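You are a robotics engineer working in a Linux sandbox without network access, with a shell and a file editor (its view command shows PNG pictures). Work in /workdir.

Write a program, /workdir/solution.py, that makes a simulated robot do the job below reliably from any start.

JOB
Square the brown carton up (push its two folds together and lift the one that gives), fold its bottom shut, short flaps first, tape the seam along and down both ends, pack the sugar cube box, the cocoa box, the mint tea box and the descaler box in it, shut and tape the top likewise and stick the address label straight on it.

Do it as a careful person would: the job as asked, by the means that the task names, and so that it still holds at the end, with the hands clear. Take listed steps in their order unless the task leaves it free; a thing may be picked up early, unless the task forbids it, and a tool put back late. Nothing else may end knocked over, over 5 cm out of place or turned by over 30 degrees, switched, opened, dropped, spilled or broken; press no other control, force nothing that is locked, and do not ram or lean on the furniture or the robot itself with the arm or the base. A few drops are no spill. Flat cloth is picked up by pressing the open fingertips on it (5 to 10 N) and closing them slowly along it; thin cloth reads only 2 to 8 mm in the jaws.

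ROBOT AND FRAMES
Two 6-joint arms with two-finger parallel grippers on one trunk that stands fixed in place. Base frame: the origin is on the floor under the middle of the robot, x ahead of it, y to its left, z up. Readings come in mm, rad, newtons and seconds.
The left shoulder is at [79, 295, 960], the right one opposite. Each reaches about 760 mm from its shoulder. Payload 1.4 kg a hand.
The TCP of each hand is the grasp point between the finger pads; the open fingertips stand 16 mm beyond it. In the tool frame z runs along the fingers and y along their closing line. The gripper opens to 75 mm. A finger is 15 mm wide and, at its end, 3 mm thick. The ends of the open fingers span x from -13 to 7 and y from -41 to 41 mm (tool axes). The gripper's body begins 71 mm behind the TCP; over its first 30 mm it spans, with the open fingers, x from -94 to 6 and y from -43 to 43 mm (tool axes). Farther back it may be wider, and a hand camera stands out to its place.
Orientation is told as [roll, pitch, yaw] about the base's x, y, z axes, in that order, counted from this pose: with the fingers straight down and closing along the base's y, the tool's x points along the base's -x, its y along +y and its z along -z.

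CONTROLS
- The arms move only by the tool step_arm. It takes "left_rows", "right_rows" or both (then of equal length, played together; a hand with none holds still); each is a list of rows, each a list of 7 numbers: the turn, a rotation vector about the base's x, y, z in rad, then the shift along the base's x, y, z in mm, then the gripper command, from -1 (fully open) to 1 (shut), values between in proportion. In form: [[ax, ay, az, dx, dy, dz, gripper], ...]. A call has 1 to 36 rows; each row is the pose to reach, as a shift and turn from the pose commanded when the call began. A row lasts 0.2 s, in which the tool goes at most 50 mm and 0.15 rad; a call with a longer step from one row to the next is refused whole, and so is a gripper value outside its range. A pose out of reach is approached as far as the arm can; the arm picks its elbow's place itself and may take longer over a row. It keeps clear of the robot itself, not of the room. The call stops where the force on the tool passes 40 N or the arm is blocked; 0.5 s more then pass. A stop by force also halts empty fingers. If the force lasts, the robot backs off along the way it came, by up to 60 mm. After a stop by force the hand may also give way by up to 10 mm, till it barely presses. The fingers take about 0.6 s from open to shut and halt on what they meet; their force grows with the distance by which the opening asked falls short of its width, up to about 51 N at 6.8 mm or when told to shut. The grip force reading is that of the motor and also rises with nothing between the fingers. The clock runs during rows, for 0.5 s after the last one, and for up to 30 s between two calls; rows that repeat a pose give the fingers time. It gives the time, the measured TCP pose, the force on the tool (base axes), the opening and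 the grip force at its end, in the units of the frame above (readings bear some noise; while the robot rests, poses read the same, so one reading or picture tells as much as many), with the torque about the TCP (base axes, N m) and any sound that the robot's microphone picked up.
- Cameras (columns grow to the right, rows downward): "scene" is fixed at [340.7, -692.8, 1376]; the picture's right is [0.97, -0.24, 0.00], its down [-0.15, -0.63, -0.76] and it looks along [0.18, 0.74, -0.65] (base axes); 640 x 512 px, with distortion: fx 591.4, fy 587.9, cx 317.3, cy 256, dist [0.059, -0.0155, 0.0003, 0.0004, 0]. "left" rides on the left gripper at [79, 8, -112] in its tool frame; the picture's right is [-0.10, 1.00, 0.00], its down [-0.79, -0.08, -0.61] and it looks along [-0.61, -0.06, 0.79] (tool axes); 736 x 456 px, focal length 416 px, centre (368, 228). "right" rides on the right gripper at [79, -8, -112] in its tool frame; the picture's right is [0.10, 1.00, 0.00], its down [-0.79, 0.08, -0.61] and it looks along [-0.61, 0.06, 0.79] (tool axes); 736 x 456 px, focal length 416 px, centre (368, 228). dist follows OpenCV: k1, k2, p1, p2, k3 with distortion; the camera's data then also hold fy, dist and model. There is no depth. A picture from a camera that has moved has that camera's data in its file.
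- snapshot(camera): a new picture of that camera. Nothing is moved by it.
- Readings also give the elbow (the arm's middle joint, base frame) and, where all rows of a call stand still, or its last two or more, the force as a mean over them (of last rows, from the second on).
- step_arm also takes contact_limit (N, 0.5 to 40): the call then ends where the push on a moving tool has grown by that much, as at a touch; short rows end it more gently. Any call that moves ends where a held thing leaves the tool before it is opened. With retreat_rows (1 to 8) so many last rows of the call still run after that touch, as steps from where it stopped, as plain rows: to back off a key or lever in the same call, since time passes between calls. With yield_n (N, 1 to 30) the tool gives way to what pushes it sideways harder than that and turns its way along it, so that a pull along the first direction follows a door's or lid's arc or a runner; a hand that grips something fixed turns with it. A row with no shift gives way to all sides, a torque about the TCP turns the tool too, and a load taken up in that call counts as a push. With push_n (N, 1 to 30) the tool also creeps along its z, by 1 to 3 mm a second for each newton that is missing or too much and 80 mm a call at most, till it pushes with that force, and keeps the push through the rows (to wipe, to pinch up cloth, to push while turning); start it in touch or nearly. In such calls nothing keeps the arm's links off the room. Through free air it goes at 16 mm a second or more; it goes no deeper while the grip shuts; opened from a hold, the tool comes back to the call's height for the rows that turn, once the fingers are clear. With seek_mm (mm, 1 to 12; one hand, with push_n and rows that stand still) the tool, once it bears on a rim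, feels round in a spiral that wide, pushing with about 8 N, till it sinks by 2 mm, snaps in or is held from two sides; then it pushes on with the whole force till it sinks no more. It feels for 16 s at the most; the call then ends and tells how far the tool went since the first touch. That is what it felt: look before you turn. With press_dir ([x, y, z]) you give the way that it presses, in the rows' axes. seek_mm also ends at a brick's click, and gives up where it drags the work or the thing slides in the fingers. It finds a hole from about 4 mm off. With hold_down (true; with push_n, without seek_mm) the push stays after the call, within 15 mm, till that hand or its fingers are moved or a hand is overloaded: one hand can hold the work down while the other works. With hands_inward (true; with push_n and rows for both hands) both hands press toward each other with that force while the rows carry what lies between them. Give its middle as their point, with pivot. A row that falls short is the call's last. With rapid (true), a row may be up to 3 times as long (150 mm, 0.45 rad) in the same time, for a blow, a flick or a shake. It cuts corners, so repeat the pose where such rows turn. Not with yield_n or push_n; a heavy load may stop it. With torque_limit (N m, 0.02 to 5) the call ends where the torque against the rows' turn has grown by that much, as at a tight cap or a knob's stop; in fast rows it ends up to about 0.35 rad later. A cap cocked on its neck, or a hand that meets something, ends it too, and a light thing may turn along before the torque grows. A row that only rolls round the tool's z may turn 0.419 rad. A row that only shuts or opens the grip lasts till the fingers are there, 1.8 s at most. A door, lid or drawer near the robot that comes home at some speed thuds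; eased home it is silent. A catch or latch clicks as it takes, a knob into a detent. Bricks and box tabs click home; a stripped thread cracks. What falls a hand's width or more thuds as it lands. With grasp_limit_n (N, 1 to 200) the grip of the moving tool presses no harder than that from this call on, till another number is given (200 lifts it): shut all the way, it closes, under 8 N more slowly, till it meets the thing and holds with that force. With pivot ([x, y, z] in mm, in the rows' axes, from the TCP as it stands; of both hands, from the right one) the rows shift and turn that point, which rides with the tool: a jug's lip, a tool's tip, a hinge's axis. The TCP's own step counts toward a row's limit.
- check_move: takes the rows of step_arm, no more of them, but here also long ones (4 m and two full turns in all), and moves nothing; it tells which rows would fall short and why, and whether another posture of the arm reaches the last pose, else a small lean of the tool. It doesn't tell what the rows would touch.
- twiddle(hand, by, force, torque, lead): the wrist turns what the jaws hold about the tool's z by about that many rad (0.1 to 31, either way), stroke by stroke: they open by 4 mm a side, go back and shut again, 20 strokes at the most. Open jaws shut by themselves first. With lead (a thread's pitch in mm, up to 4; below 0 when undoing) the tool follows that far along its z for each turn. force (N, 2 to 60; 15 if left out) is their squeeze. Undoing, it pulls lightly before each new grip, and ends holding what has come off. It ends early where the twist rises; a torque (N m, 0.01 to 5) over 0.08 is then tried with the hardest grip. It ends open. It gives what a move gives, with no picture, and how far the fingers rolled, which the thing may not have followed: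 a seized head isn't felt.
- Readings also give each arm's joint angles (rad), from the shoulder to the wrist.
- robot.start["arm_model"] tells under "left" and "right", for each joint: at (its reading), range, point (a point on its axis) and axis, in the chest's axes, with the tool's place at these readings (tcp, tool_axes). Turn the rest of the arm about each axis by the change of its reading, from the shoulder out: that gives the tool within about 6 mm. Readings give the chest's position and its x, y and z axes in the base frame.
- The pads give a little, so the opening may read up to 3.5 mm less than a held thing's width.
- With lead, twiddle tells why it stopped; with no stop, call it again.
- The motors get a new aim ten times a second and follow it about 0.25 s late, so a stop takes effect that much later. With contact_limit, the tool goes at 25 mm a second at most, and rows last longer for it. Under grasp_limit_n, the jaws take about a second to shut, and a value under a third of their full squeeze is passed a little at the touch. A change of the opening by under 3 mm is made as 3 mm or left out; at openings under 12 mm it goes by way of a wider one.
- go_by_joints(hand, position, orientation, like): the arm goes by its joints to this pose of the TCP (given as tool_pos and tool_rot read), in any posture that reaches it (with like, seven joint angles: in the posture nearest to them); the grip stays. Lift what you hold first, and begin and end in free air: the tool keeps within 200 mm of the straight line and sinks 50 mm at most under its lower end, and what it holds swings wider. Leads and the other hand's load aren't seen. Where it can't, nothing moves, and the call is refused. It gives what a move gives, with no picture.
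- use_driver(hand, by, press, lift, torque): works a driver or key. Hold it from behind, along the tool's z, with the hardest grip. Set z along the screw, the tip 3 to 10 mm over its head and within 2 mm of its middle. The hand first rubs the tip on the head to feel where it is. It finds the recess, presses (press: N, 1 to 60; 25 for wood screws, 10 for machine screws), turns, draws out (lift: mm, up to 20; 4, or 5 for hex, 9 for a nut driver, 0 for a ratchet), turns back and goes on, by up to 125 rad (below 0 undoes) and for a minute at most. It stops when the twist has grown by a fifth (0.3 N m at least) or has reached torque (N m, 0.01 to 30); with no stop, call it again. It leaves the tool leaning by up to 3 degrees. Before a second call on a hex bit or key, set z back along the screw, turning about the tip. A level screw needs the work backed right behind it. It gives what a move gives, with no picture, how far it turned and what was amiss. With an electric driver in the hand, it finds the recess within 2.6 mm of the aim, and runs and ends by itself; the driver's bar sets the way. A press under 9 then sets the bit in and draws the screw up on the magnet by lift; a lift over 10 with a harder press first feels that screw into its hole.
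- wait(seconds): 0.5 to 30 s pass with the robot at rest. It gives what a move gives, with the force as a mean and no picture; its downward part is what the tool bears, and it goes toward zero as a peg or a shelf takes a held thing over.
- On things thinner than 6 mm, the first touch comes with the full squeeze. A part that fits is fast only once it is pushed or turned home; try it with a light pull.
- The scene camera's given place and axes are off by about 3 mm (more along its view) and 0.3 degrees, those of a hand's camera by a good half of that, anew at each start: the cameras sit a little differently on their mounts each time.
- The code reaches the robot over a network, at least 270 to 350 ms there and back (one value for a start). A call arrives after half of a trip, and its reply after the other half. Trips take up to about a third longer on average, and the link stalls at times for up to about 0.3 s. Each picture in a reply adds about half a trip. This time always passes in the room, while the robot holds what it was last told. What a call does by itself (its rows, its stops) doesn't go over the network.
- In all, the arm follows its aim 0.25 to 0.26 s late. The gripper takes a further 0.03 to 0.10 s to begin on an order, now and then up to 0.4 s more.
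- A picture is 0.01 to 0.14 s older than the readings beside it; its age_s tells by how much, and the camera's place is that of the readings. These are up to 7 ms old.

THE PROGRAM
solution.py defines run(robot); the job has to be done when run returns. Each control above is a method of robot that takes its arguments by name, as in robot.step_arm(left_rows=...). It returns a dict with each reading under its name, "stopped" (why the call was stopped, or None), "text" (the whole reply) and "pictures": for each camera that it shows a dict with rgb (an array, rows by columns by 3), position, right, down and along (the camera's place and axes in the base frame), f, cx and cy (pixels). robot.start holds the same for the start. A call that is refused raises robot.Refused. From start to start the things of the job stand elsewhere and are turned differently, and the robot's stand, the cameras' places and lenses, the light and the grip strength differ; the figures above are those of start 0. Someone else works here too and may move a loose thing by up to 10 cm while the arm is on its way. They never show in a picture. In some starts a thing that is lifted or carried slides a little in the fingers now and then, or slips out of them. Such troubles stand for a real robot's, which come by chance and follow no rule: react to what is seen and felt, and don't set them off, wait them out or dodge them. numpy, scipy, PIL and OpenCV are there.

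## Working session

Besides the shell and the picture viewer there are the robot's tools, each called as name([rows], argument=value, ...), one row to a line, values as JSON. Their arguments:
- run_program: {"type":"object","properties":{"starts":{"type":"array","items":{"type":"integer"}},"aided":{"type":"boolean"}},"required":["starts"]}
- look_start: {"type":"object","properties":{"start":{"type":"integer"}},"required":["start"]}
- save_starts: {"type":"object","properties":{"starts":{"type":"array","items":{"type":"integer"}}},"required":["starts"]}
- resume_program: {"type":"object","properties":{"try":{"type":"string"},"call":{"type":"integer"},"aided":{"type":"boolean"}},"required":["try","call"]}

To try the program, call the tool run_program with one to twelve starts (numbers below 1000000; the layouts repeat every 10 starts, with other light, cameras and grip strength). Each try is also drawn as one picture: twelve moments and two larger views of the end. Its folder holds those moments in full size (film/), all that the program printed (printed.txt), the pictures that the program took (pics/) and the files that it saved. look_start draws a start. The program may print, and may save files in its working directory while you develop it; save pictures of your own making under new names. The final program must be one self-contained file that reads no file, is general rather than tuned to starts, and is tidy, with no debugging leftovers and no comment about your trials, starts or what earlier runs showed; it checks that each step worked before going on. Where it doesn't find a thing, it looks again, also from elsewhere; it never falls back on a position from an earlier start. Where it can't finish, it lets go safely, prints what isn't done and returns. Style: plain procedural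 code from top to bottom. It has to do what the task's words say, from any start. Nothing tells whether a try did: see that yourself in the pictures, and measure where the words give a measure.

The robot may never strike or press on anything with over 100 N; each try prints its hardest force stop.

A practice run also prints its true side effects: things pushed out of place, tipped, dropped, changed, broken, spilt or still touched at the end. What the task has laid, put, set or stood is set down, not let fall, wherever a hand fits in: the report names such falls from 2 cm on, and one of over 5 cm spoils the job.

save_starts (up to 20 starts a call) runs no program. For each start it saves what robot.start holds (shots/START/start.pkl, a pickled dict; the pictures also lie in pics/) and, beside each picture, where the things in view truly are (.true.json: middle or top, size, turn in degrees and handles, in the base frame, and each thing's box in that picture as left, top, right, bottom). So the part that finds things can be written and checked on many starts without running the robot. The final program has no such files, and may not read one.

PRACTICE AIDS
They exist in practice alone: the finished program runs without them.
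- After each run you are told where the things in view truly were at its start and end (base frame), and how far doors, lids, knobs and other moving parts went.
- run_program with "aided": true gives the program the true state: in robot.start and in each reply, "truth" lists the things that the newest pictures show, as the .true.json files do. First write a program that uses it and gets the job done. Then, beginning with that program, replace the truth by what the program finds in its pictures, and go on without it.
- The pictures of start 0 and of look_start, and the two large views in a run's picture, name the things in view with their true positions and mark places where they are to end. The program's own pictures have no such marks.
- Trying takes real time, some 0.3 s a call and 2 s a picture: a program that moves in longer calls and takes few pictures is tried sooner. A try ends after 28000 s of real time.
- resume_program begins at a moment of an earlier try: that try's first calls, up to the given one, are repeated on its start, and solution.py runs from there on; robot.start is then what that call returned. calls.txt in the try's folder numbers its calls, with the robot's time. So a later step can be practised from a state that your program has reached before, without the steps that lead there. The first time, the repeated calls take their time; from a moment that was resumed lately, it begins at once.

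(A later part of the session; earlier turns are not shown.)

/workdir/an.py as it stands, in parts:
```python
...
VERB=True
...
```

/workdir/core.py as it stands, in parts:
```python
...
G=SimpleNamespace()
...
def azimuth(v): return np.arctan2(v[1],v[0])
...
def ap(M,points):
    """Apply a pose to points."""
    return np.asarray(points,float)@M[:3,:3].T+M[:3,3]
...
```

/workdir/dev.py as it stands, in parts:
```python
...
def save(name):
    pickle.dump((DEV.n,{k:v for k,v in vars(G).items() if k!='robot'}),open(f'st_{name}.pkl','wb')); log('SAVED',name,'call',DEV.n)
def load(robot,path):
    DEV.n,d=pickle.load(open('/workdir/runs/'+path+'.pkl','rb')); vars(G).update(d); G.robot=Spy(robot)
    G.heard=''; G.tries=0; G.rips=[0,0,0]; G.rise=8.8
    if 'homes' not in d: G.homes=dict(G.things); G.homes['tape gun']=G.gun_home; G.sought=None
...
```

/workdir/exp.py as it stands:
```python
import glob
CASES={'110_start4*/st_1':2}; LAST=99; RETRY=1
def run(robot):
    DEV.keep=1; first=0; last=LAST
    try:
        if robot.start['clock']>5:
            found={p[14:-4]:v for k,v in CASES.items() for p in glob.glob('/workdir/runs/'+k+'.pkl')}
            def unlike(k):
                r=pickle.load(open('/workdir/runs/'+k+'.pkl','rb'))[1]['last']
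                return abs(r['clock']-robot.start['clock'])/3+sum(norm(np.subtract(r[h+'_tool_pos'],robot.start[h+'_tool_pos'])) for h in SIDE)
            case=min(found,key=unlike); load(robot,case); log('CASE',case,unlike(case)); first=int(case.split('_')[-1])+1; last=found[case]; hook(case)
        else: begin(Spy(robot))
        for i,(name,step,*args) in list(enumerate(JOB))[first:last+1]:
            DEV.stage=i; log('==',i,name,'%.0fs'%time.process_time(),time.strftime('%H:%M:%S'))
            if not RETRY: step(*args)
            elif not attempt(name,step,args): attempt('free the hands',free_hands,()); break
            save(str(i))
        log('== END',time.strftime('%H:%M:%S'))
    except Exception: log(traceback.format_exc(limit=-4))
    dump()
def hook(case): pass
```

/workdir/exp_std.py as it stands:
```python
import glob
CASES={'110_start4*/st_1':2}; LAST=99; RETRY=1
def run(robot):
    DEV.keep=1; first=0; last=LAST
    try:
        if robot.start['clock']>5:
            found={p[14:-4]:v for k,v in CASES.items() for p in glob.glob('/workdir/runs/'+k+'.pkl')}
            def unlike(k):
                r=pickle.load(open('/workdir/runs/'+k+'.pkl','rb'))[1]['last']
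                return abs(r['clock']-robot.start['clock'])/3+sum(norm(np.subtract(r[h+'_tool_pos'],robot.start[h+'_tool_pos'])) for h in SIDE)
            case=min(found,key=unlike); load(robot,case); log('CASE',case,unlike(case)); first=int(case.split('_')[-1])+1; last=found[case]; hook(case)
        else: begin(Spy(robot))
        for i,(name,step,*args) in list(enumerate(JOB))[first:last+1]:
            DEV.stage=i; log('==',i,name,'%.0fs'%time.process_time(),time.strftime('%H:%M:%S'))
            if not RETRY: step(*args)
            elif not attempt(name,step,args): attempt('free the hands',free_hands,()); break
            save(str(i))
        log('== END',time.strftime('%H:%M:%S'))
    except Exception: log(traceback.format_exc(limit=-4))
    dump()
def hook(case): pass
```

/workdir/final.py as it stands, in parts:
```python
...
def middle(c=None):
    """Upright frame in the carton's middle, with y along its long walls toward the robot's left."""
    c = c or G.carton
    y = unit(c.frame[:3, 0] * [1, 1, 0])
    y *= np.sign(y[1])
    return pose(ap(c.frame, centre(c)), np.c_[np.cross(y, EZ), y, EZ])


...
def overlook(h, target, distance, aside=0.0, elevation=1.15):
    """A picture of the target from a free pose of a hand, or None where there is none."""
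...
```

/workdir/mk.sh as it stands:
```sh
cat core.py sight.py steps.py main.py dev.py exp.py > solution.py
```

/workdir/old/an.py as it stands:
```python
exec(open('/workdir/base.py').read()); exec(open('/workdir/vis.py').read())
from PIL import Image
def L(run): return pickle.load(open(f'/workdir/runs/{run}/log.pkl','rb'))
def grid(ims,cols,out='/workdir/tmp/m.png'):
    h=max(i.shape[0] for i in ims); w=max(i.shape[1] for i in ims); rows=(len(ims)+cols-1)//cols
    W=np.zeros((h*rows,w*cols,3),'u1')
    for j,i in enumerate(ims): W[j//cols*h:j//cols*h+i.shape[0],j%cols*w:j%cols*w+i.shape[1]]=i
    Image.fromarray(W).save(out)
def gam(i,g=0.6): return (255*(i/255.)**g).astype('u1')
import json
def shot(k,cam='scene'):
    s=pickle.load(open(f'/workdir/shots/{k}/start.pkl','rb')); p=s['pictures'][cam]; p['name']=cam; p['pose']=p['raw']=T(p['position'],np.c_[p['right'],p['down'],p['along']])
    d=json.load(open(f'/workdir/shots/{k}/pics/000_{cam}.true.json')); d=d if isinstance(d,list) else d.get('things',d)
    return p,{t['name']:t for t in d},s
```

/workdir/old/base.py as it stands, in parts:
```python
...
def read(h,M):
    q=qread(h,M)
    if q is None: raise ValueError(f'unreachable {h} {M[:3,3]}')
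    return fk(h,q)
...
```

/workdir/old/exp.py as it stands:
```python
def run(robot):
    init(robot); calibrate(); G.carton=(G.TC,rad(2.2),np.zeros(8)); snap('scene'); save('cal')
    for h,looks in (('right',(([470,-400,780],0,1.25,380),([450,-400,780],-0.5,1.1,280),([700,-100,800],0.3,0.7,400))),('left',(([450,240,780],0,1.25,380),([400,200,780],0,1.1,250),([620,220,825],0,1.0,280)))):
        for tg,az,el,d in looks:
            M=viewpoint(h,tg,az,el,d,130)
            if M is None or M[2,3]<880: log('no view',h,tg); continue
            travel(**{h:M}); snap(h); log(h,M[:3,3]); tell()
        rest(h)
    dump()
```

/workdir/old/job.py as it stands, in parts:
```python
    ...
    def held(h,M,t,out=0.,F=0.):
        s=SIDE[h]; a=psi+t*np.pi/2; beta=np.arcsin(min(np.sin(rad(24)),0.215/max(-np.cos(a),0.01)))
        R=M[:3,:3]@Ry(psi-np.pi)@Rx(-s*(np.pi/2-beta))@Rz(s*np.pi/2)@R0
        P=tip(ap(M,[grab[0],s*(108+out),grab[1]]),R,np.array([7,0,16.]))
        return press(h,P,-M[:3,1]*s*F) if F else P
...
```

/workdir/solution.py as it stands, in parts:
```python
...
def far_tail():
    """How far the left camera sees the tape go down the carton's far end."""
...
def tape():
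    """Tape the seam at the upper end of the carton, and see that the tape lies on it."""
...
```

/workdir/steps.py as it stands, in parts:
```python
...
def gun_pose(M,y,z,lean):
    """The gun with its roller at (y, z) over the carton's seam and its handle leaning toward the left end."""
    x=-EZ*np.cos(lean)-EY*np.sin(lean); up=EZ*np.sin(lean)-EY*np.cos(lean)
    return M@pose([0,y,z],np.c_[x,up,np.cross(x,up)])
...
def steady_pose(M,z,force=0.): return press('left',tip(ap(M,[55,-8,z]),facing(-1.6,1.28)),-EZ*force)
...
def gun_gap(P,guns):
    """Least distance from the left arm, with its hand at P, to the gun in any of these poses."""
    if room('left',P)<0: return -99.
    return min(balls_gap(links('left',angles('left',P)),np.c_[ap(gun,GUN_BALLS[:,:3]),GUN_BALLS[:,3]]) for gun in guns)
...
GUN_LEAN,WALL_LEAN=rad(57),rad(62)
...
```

```bash
cd /workdir; python3 - <<'E'
from PIL import Image
a=[Image.open(f'runs/186_start1017/pics/{n}.png') for n in('664_right','675_left','738_scene','810_scene')]
W=Image.new('RGB',(1472,456+512))
W.paste(a[0],(0,0));W.paste(a[1],(736,0));W.paste(a[2],(0,456));W.paste(a[3],(736,456));W.save('tmp/m.png')
E
```

```text
(no output)
```

View /workdir/tmp/m.png

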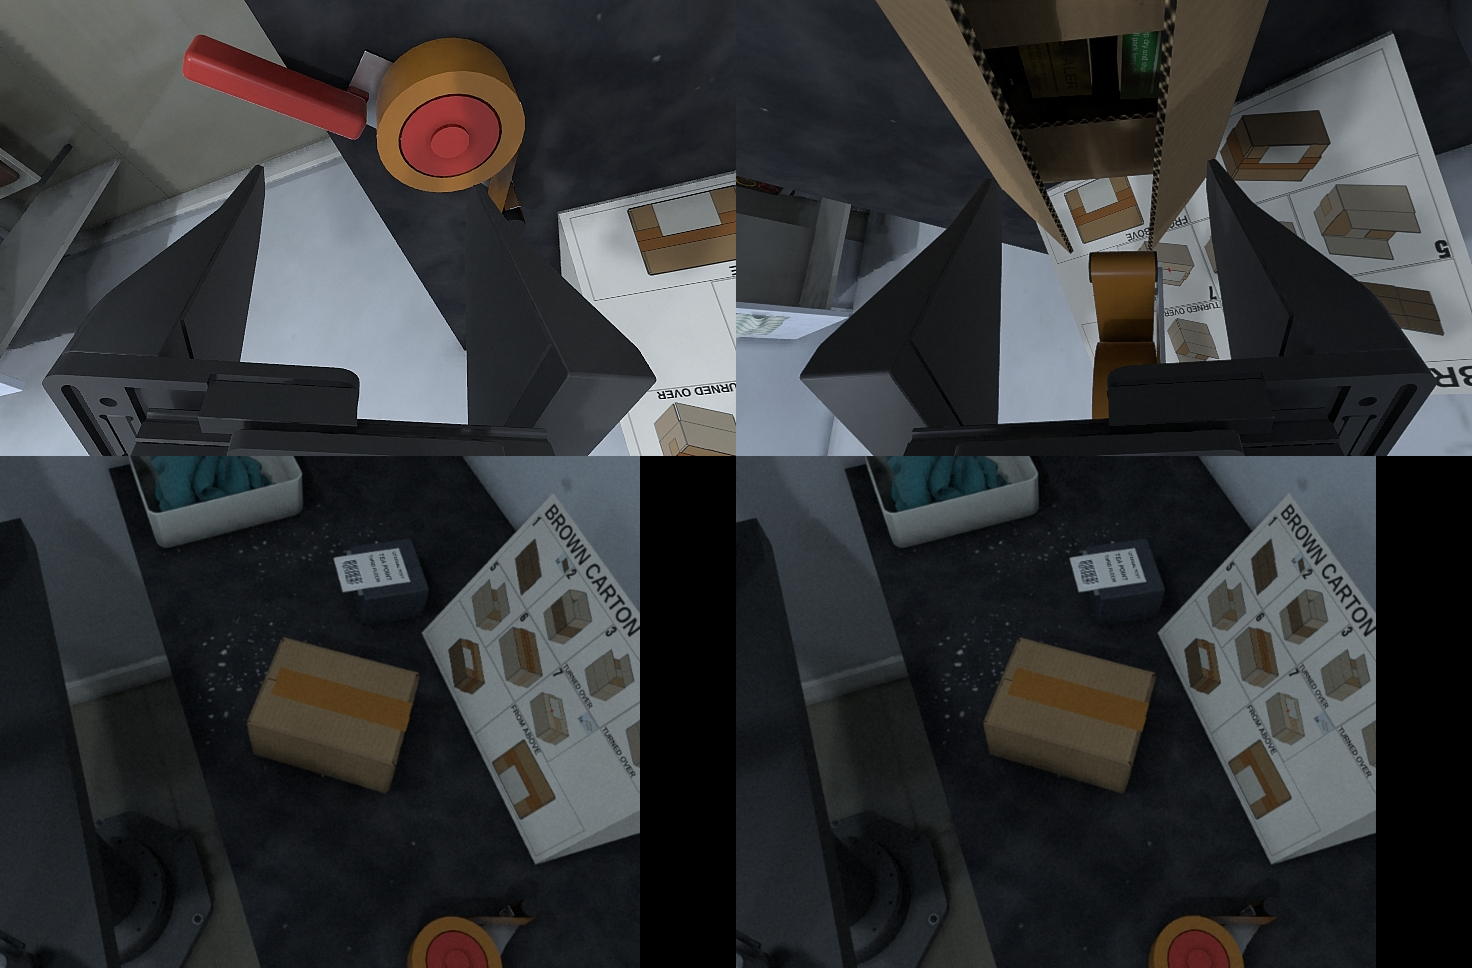

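```bash
cd /workdir; cat an.py | head -30; cat > tmp/ov.py <<'E'
exec(open('an.py').read()); VERB=False
import glob
def travel(**k): pass
def snap(h): return 1
for f in sorted(glob.glob('runs/180_start*/st_21.pkl')):
    DEV.n,s=pickle.load(open(f,'rb')); vars(G).update(s); G.tries=0; M=middle()
    print(f,M[:3,3].round(),round(np.degrees(azimuth(M[:3,1]))),overlook('left',ap(M,[0,108,20]),230,0,0.7), round(gun_gap(steady_pose(M,58),[gun_pose(M,y,58,GUN_LEAN) for y in(92,123)])))
E
python3 tmp/ov.py; sed -n 1,16p steps.py; sed -n 241,249p steps.py; sed -n 160,185p core.py
```

```text
for f in ('core','sight','steps','main','dev'): exec(compile(open(f'/workdir/{f}.py').read(),f,'exec'))
import json
DEV.truth={}
from PIL import Image
def log(*a):
    if VERB: print(*a)
VERB=True
def fresh():
    G.__dict__.update(errors={'left':np.zeros(18),'right':np.zeros(18),'scene':np.zeros(6)},gains={},things={},carton=None,load={h:np.zeros((0,4)) for h in SIDE},sizes={n:np.array(b[1],float) for n,b in BOXES.items()})
def shot(k,cam='scene'):
    s=pickle.load(open(f'/workdir/shots/{k}/start.pkl','rb')); fresh(); G.last=s
    G.robot=SimpleNamespace(snapshot=lambda camera: s); p=snap(cam)
    d=json.load(open(f'/workdir/shots/{k}/pics/000_{cam}.true.json')); d=d if isinstance(d,list) else d.get('things',d)
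    return p,{t['name']:t for t in d},s
def L(run): return pickle.load(open(f'/workdir/runs/{run}/log.pkl','rb'))
def grid(ims,cols,out='/workdir/tmp/m.png'):
    h=max(i.shape[0] for i in ims); w=max(i.shape[1] for i in ims); rows=(len(ims)+cols-1)//cols
    W=np.zeros((h*rows,w*cols,3),'u1')
    for j,i in enumerate(ims): W[j//cols*h:j//cols*h+i.shape[0],j%cols*w:j%cols*w+i.shape[1]]=i
    Image.fromarray(W).save(out)
def gam(i,g=0.6): return (255*(i/255.)**g).astype('u1')
def draw(p,parts,img=None,col=(0,255,0)):
    if img is None: img=gam(p['rgb']); img[~p['open']]=img[~p['open']]//2+np.array([60,0,60],'u1')
    i,j,t,n=outline(p,parts,4)
    for u in project(p,between(parts,i,j,t)): cv2.circle(img,(u*4).astype(int).clip(-9999,9999).tolist(),3,col,-1,cv2.LINE_AA,2)
    return img
def small(i,f): return cv2.resize(i,None,fx=f,fy=f,interpolation=cv2.INTER_AREA)
def restore(e):
    vars(G).update(pickle.loads(e['G'])); p=dict(e['p']); n=p['rgb'].shape[:2]; p['open']=np.unpackbits(e['open'])[:n[0]*n[1]].reshape(n)>0; DEV.truth=e['truth']
    if not hasattr(G,'drawings'): G.drawings=np.zeros((512,640),bool)
runs/180_start120/st_21.pkl [ 506. -106.  804.] 142 1 48
runs/180_start121/st_21.pkl [ 522. -101.  804.] 141 1 40
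runs/180_start122/st_21.pkl [ 522. -119.  804.] 140 1 34
runs/180_start123/st_21.pkl [ 482. -104.  804.] 138 1 40
runs/180_start125/st_21.pkl [537. -76. 804.] 147 1 49
runs/180_start126/st_21.pkl [ 522. -126.  804.] 144 1 57
runs/180_start127/st_21.pkl [523. -90. 804.] 140 1 28
runs/180_start129/st_21.pkl [ 512. -108.  804.] 143 1 52
runs/180_start130/st_21.pkl [ 507. -109.  804.] 142 1 48
runs/180_start131/st_21.pkl [ 522. -106.  804.] 141 1 39
runs/180_start134/st_21.pkl [ 498. -126.  804.] 139 1 49
runs/180_start138/st_21.pkl [532. -90. 804.] 148 1 62

#### Choosing places and postures
def best(options,ratings):
    """The first of the options whose ratings all reach 1, or else the one whose worst rating is highest."""
    top,choice=-np.inf,None
    for option in options:
        worst=1.; DEV.k=0
        for rating in ratings(option):
            DEV.k+=1
            if rating<worst: DEV.w=DEV.k
            worst=min(worst,rating)
            if worst<top+0.04: break
        else: top,choice=worst,option; DEV.at=vars(DEV).get('w')
        if top>0.95: break
    log('  best of rated %.2f'%top,'@%s'%DEV.at,ratings.__qualname__)
    return choice
def station(options,ratings):
    """Slide the carton to the best of these places, unless it will do where it is."""
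    present=min(ratings(middle()))
    if present>0.7: return
    place=best(options,ratings)
    if min(ratings(place))>present+0.15: slide(place)
    if min(ratings(middle()))<min(0,min(ratings(place))-0.3): slide(place,0.4)
# Where the hands clamp the end walls: to turn the carton on to its flaps, and to lay it down again.
GRAB={False:(-22,46),True:(-62,15)}
    G.sent[h]=reading(h); G.q[h]=joints(h); G.aim[h]=here(h); G.lag[h]=np.zeros(6); G.trim[h]=np.zeros(6)
def command(h,M):
    """The pose to send so that the tool truly gets to M, against joint friction and its load."""
    q=angles(h,M); require(q is not None,f'a pose is out of reach of the {h} arm')
    G.lag[h]=np.clip(G.lag[h]+4*(q-G.q[h]),-FRICTION,FRICTION); G.q[h]=q
    weight,centre=G.weight[h]; sag=jacobian(h,q,centre)[2]*weight/STIFFNESS if weight else 0
    return forward(h,np.clip(q+G.lag[h]+G.trim[h]+sag,LIMITS[:,0]+0.01,LIMITS[:,1]-0.01))
def steps(A,B,stride,turn): return max(1,int(np.ceil(max(np.divide(apart(A,B),(stride,turn))))))
def play(paths,openings={},**options):
    """Send the hands through these poses, one a row, with these openings."""
    rows={h:[] for h in paths}; sent=dict(G.sent); count=len(next(iter(paths.values())))
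    widths={h:np.broadcast_to(openings.get(h,G.opening[h]),count) for h in paths}
    for i in range(count):
        new={h:command(h,path[i]) for h,path in paths.items()}; n=max(steps(sent[h],new[h],48,0.145) for h in paths)
        for h in paths:
            rows[h]+=[(blend(sent[h],new[h],(j+1)/n),widths[h][i]) for j in range(n)]; G.aim[h]=paths[h][i]
        sent.update(new)
    for i in range(0,len(next(iter(rows.values()))),36):
        call={}
        for h in paths:
            A=G.sent[h]; part=rows[h][i:i+36]; G.sent[h],G.opening[h]=part[-1]
            call[h+'_rows']=[np.r_[rotvec(M[:3,:3]@A[:3,:3].T),M[:3,3]-A[:3,3],1-w/37.5].round(5).tolist() for M,w in part]
        G.last=G.robot.step_arm(**call,**options); G.heard+=G.last['text'].partition('heard:')[2].partition('\n')[0]
        if G.last['stopped'] or 'out of reach' in G.last['text']:
            for h in paths: forget_aim(h); G.adrift.add(h)
            raise Trouble(f"a move was cut short ({G.last['stopped'] or 'out of reach'})")
```

```bash
cd /workdir; cp exp_std.py exp.py; cat >> exp.py <<'E'
_log=log
def log(*a):
    _log(*a)
    if a and a[0] in('  far','  down'): G.robot.snapshot(camera='scene'); _log('  PIC',DEV.n)
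_steady=steady
def steady(M):
    G.robot.snapshot(camera='scene'); _log('  PIC steady',DEV.n); _steady(M)
def tape_logged():
    try: tape()
    finally:
        if not any(G.held.values()) and not any(G.rips): _log('  TAIL',far_tail())
JOB=[(name,tape_logged if step is tape else step,*a) for name,step,*a in JOB]
E
sh mk.sh; python3 -c "import ast;ast.parse(open('solution.py').read())"
```

```text
(no output)
```

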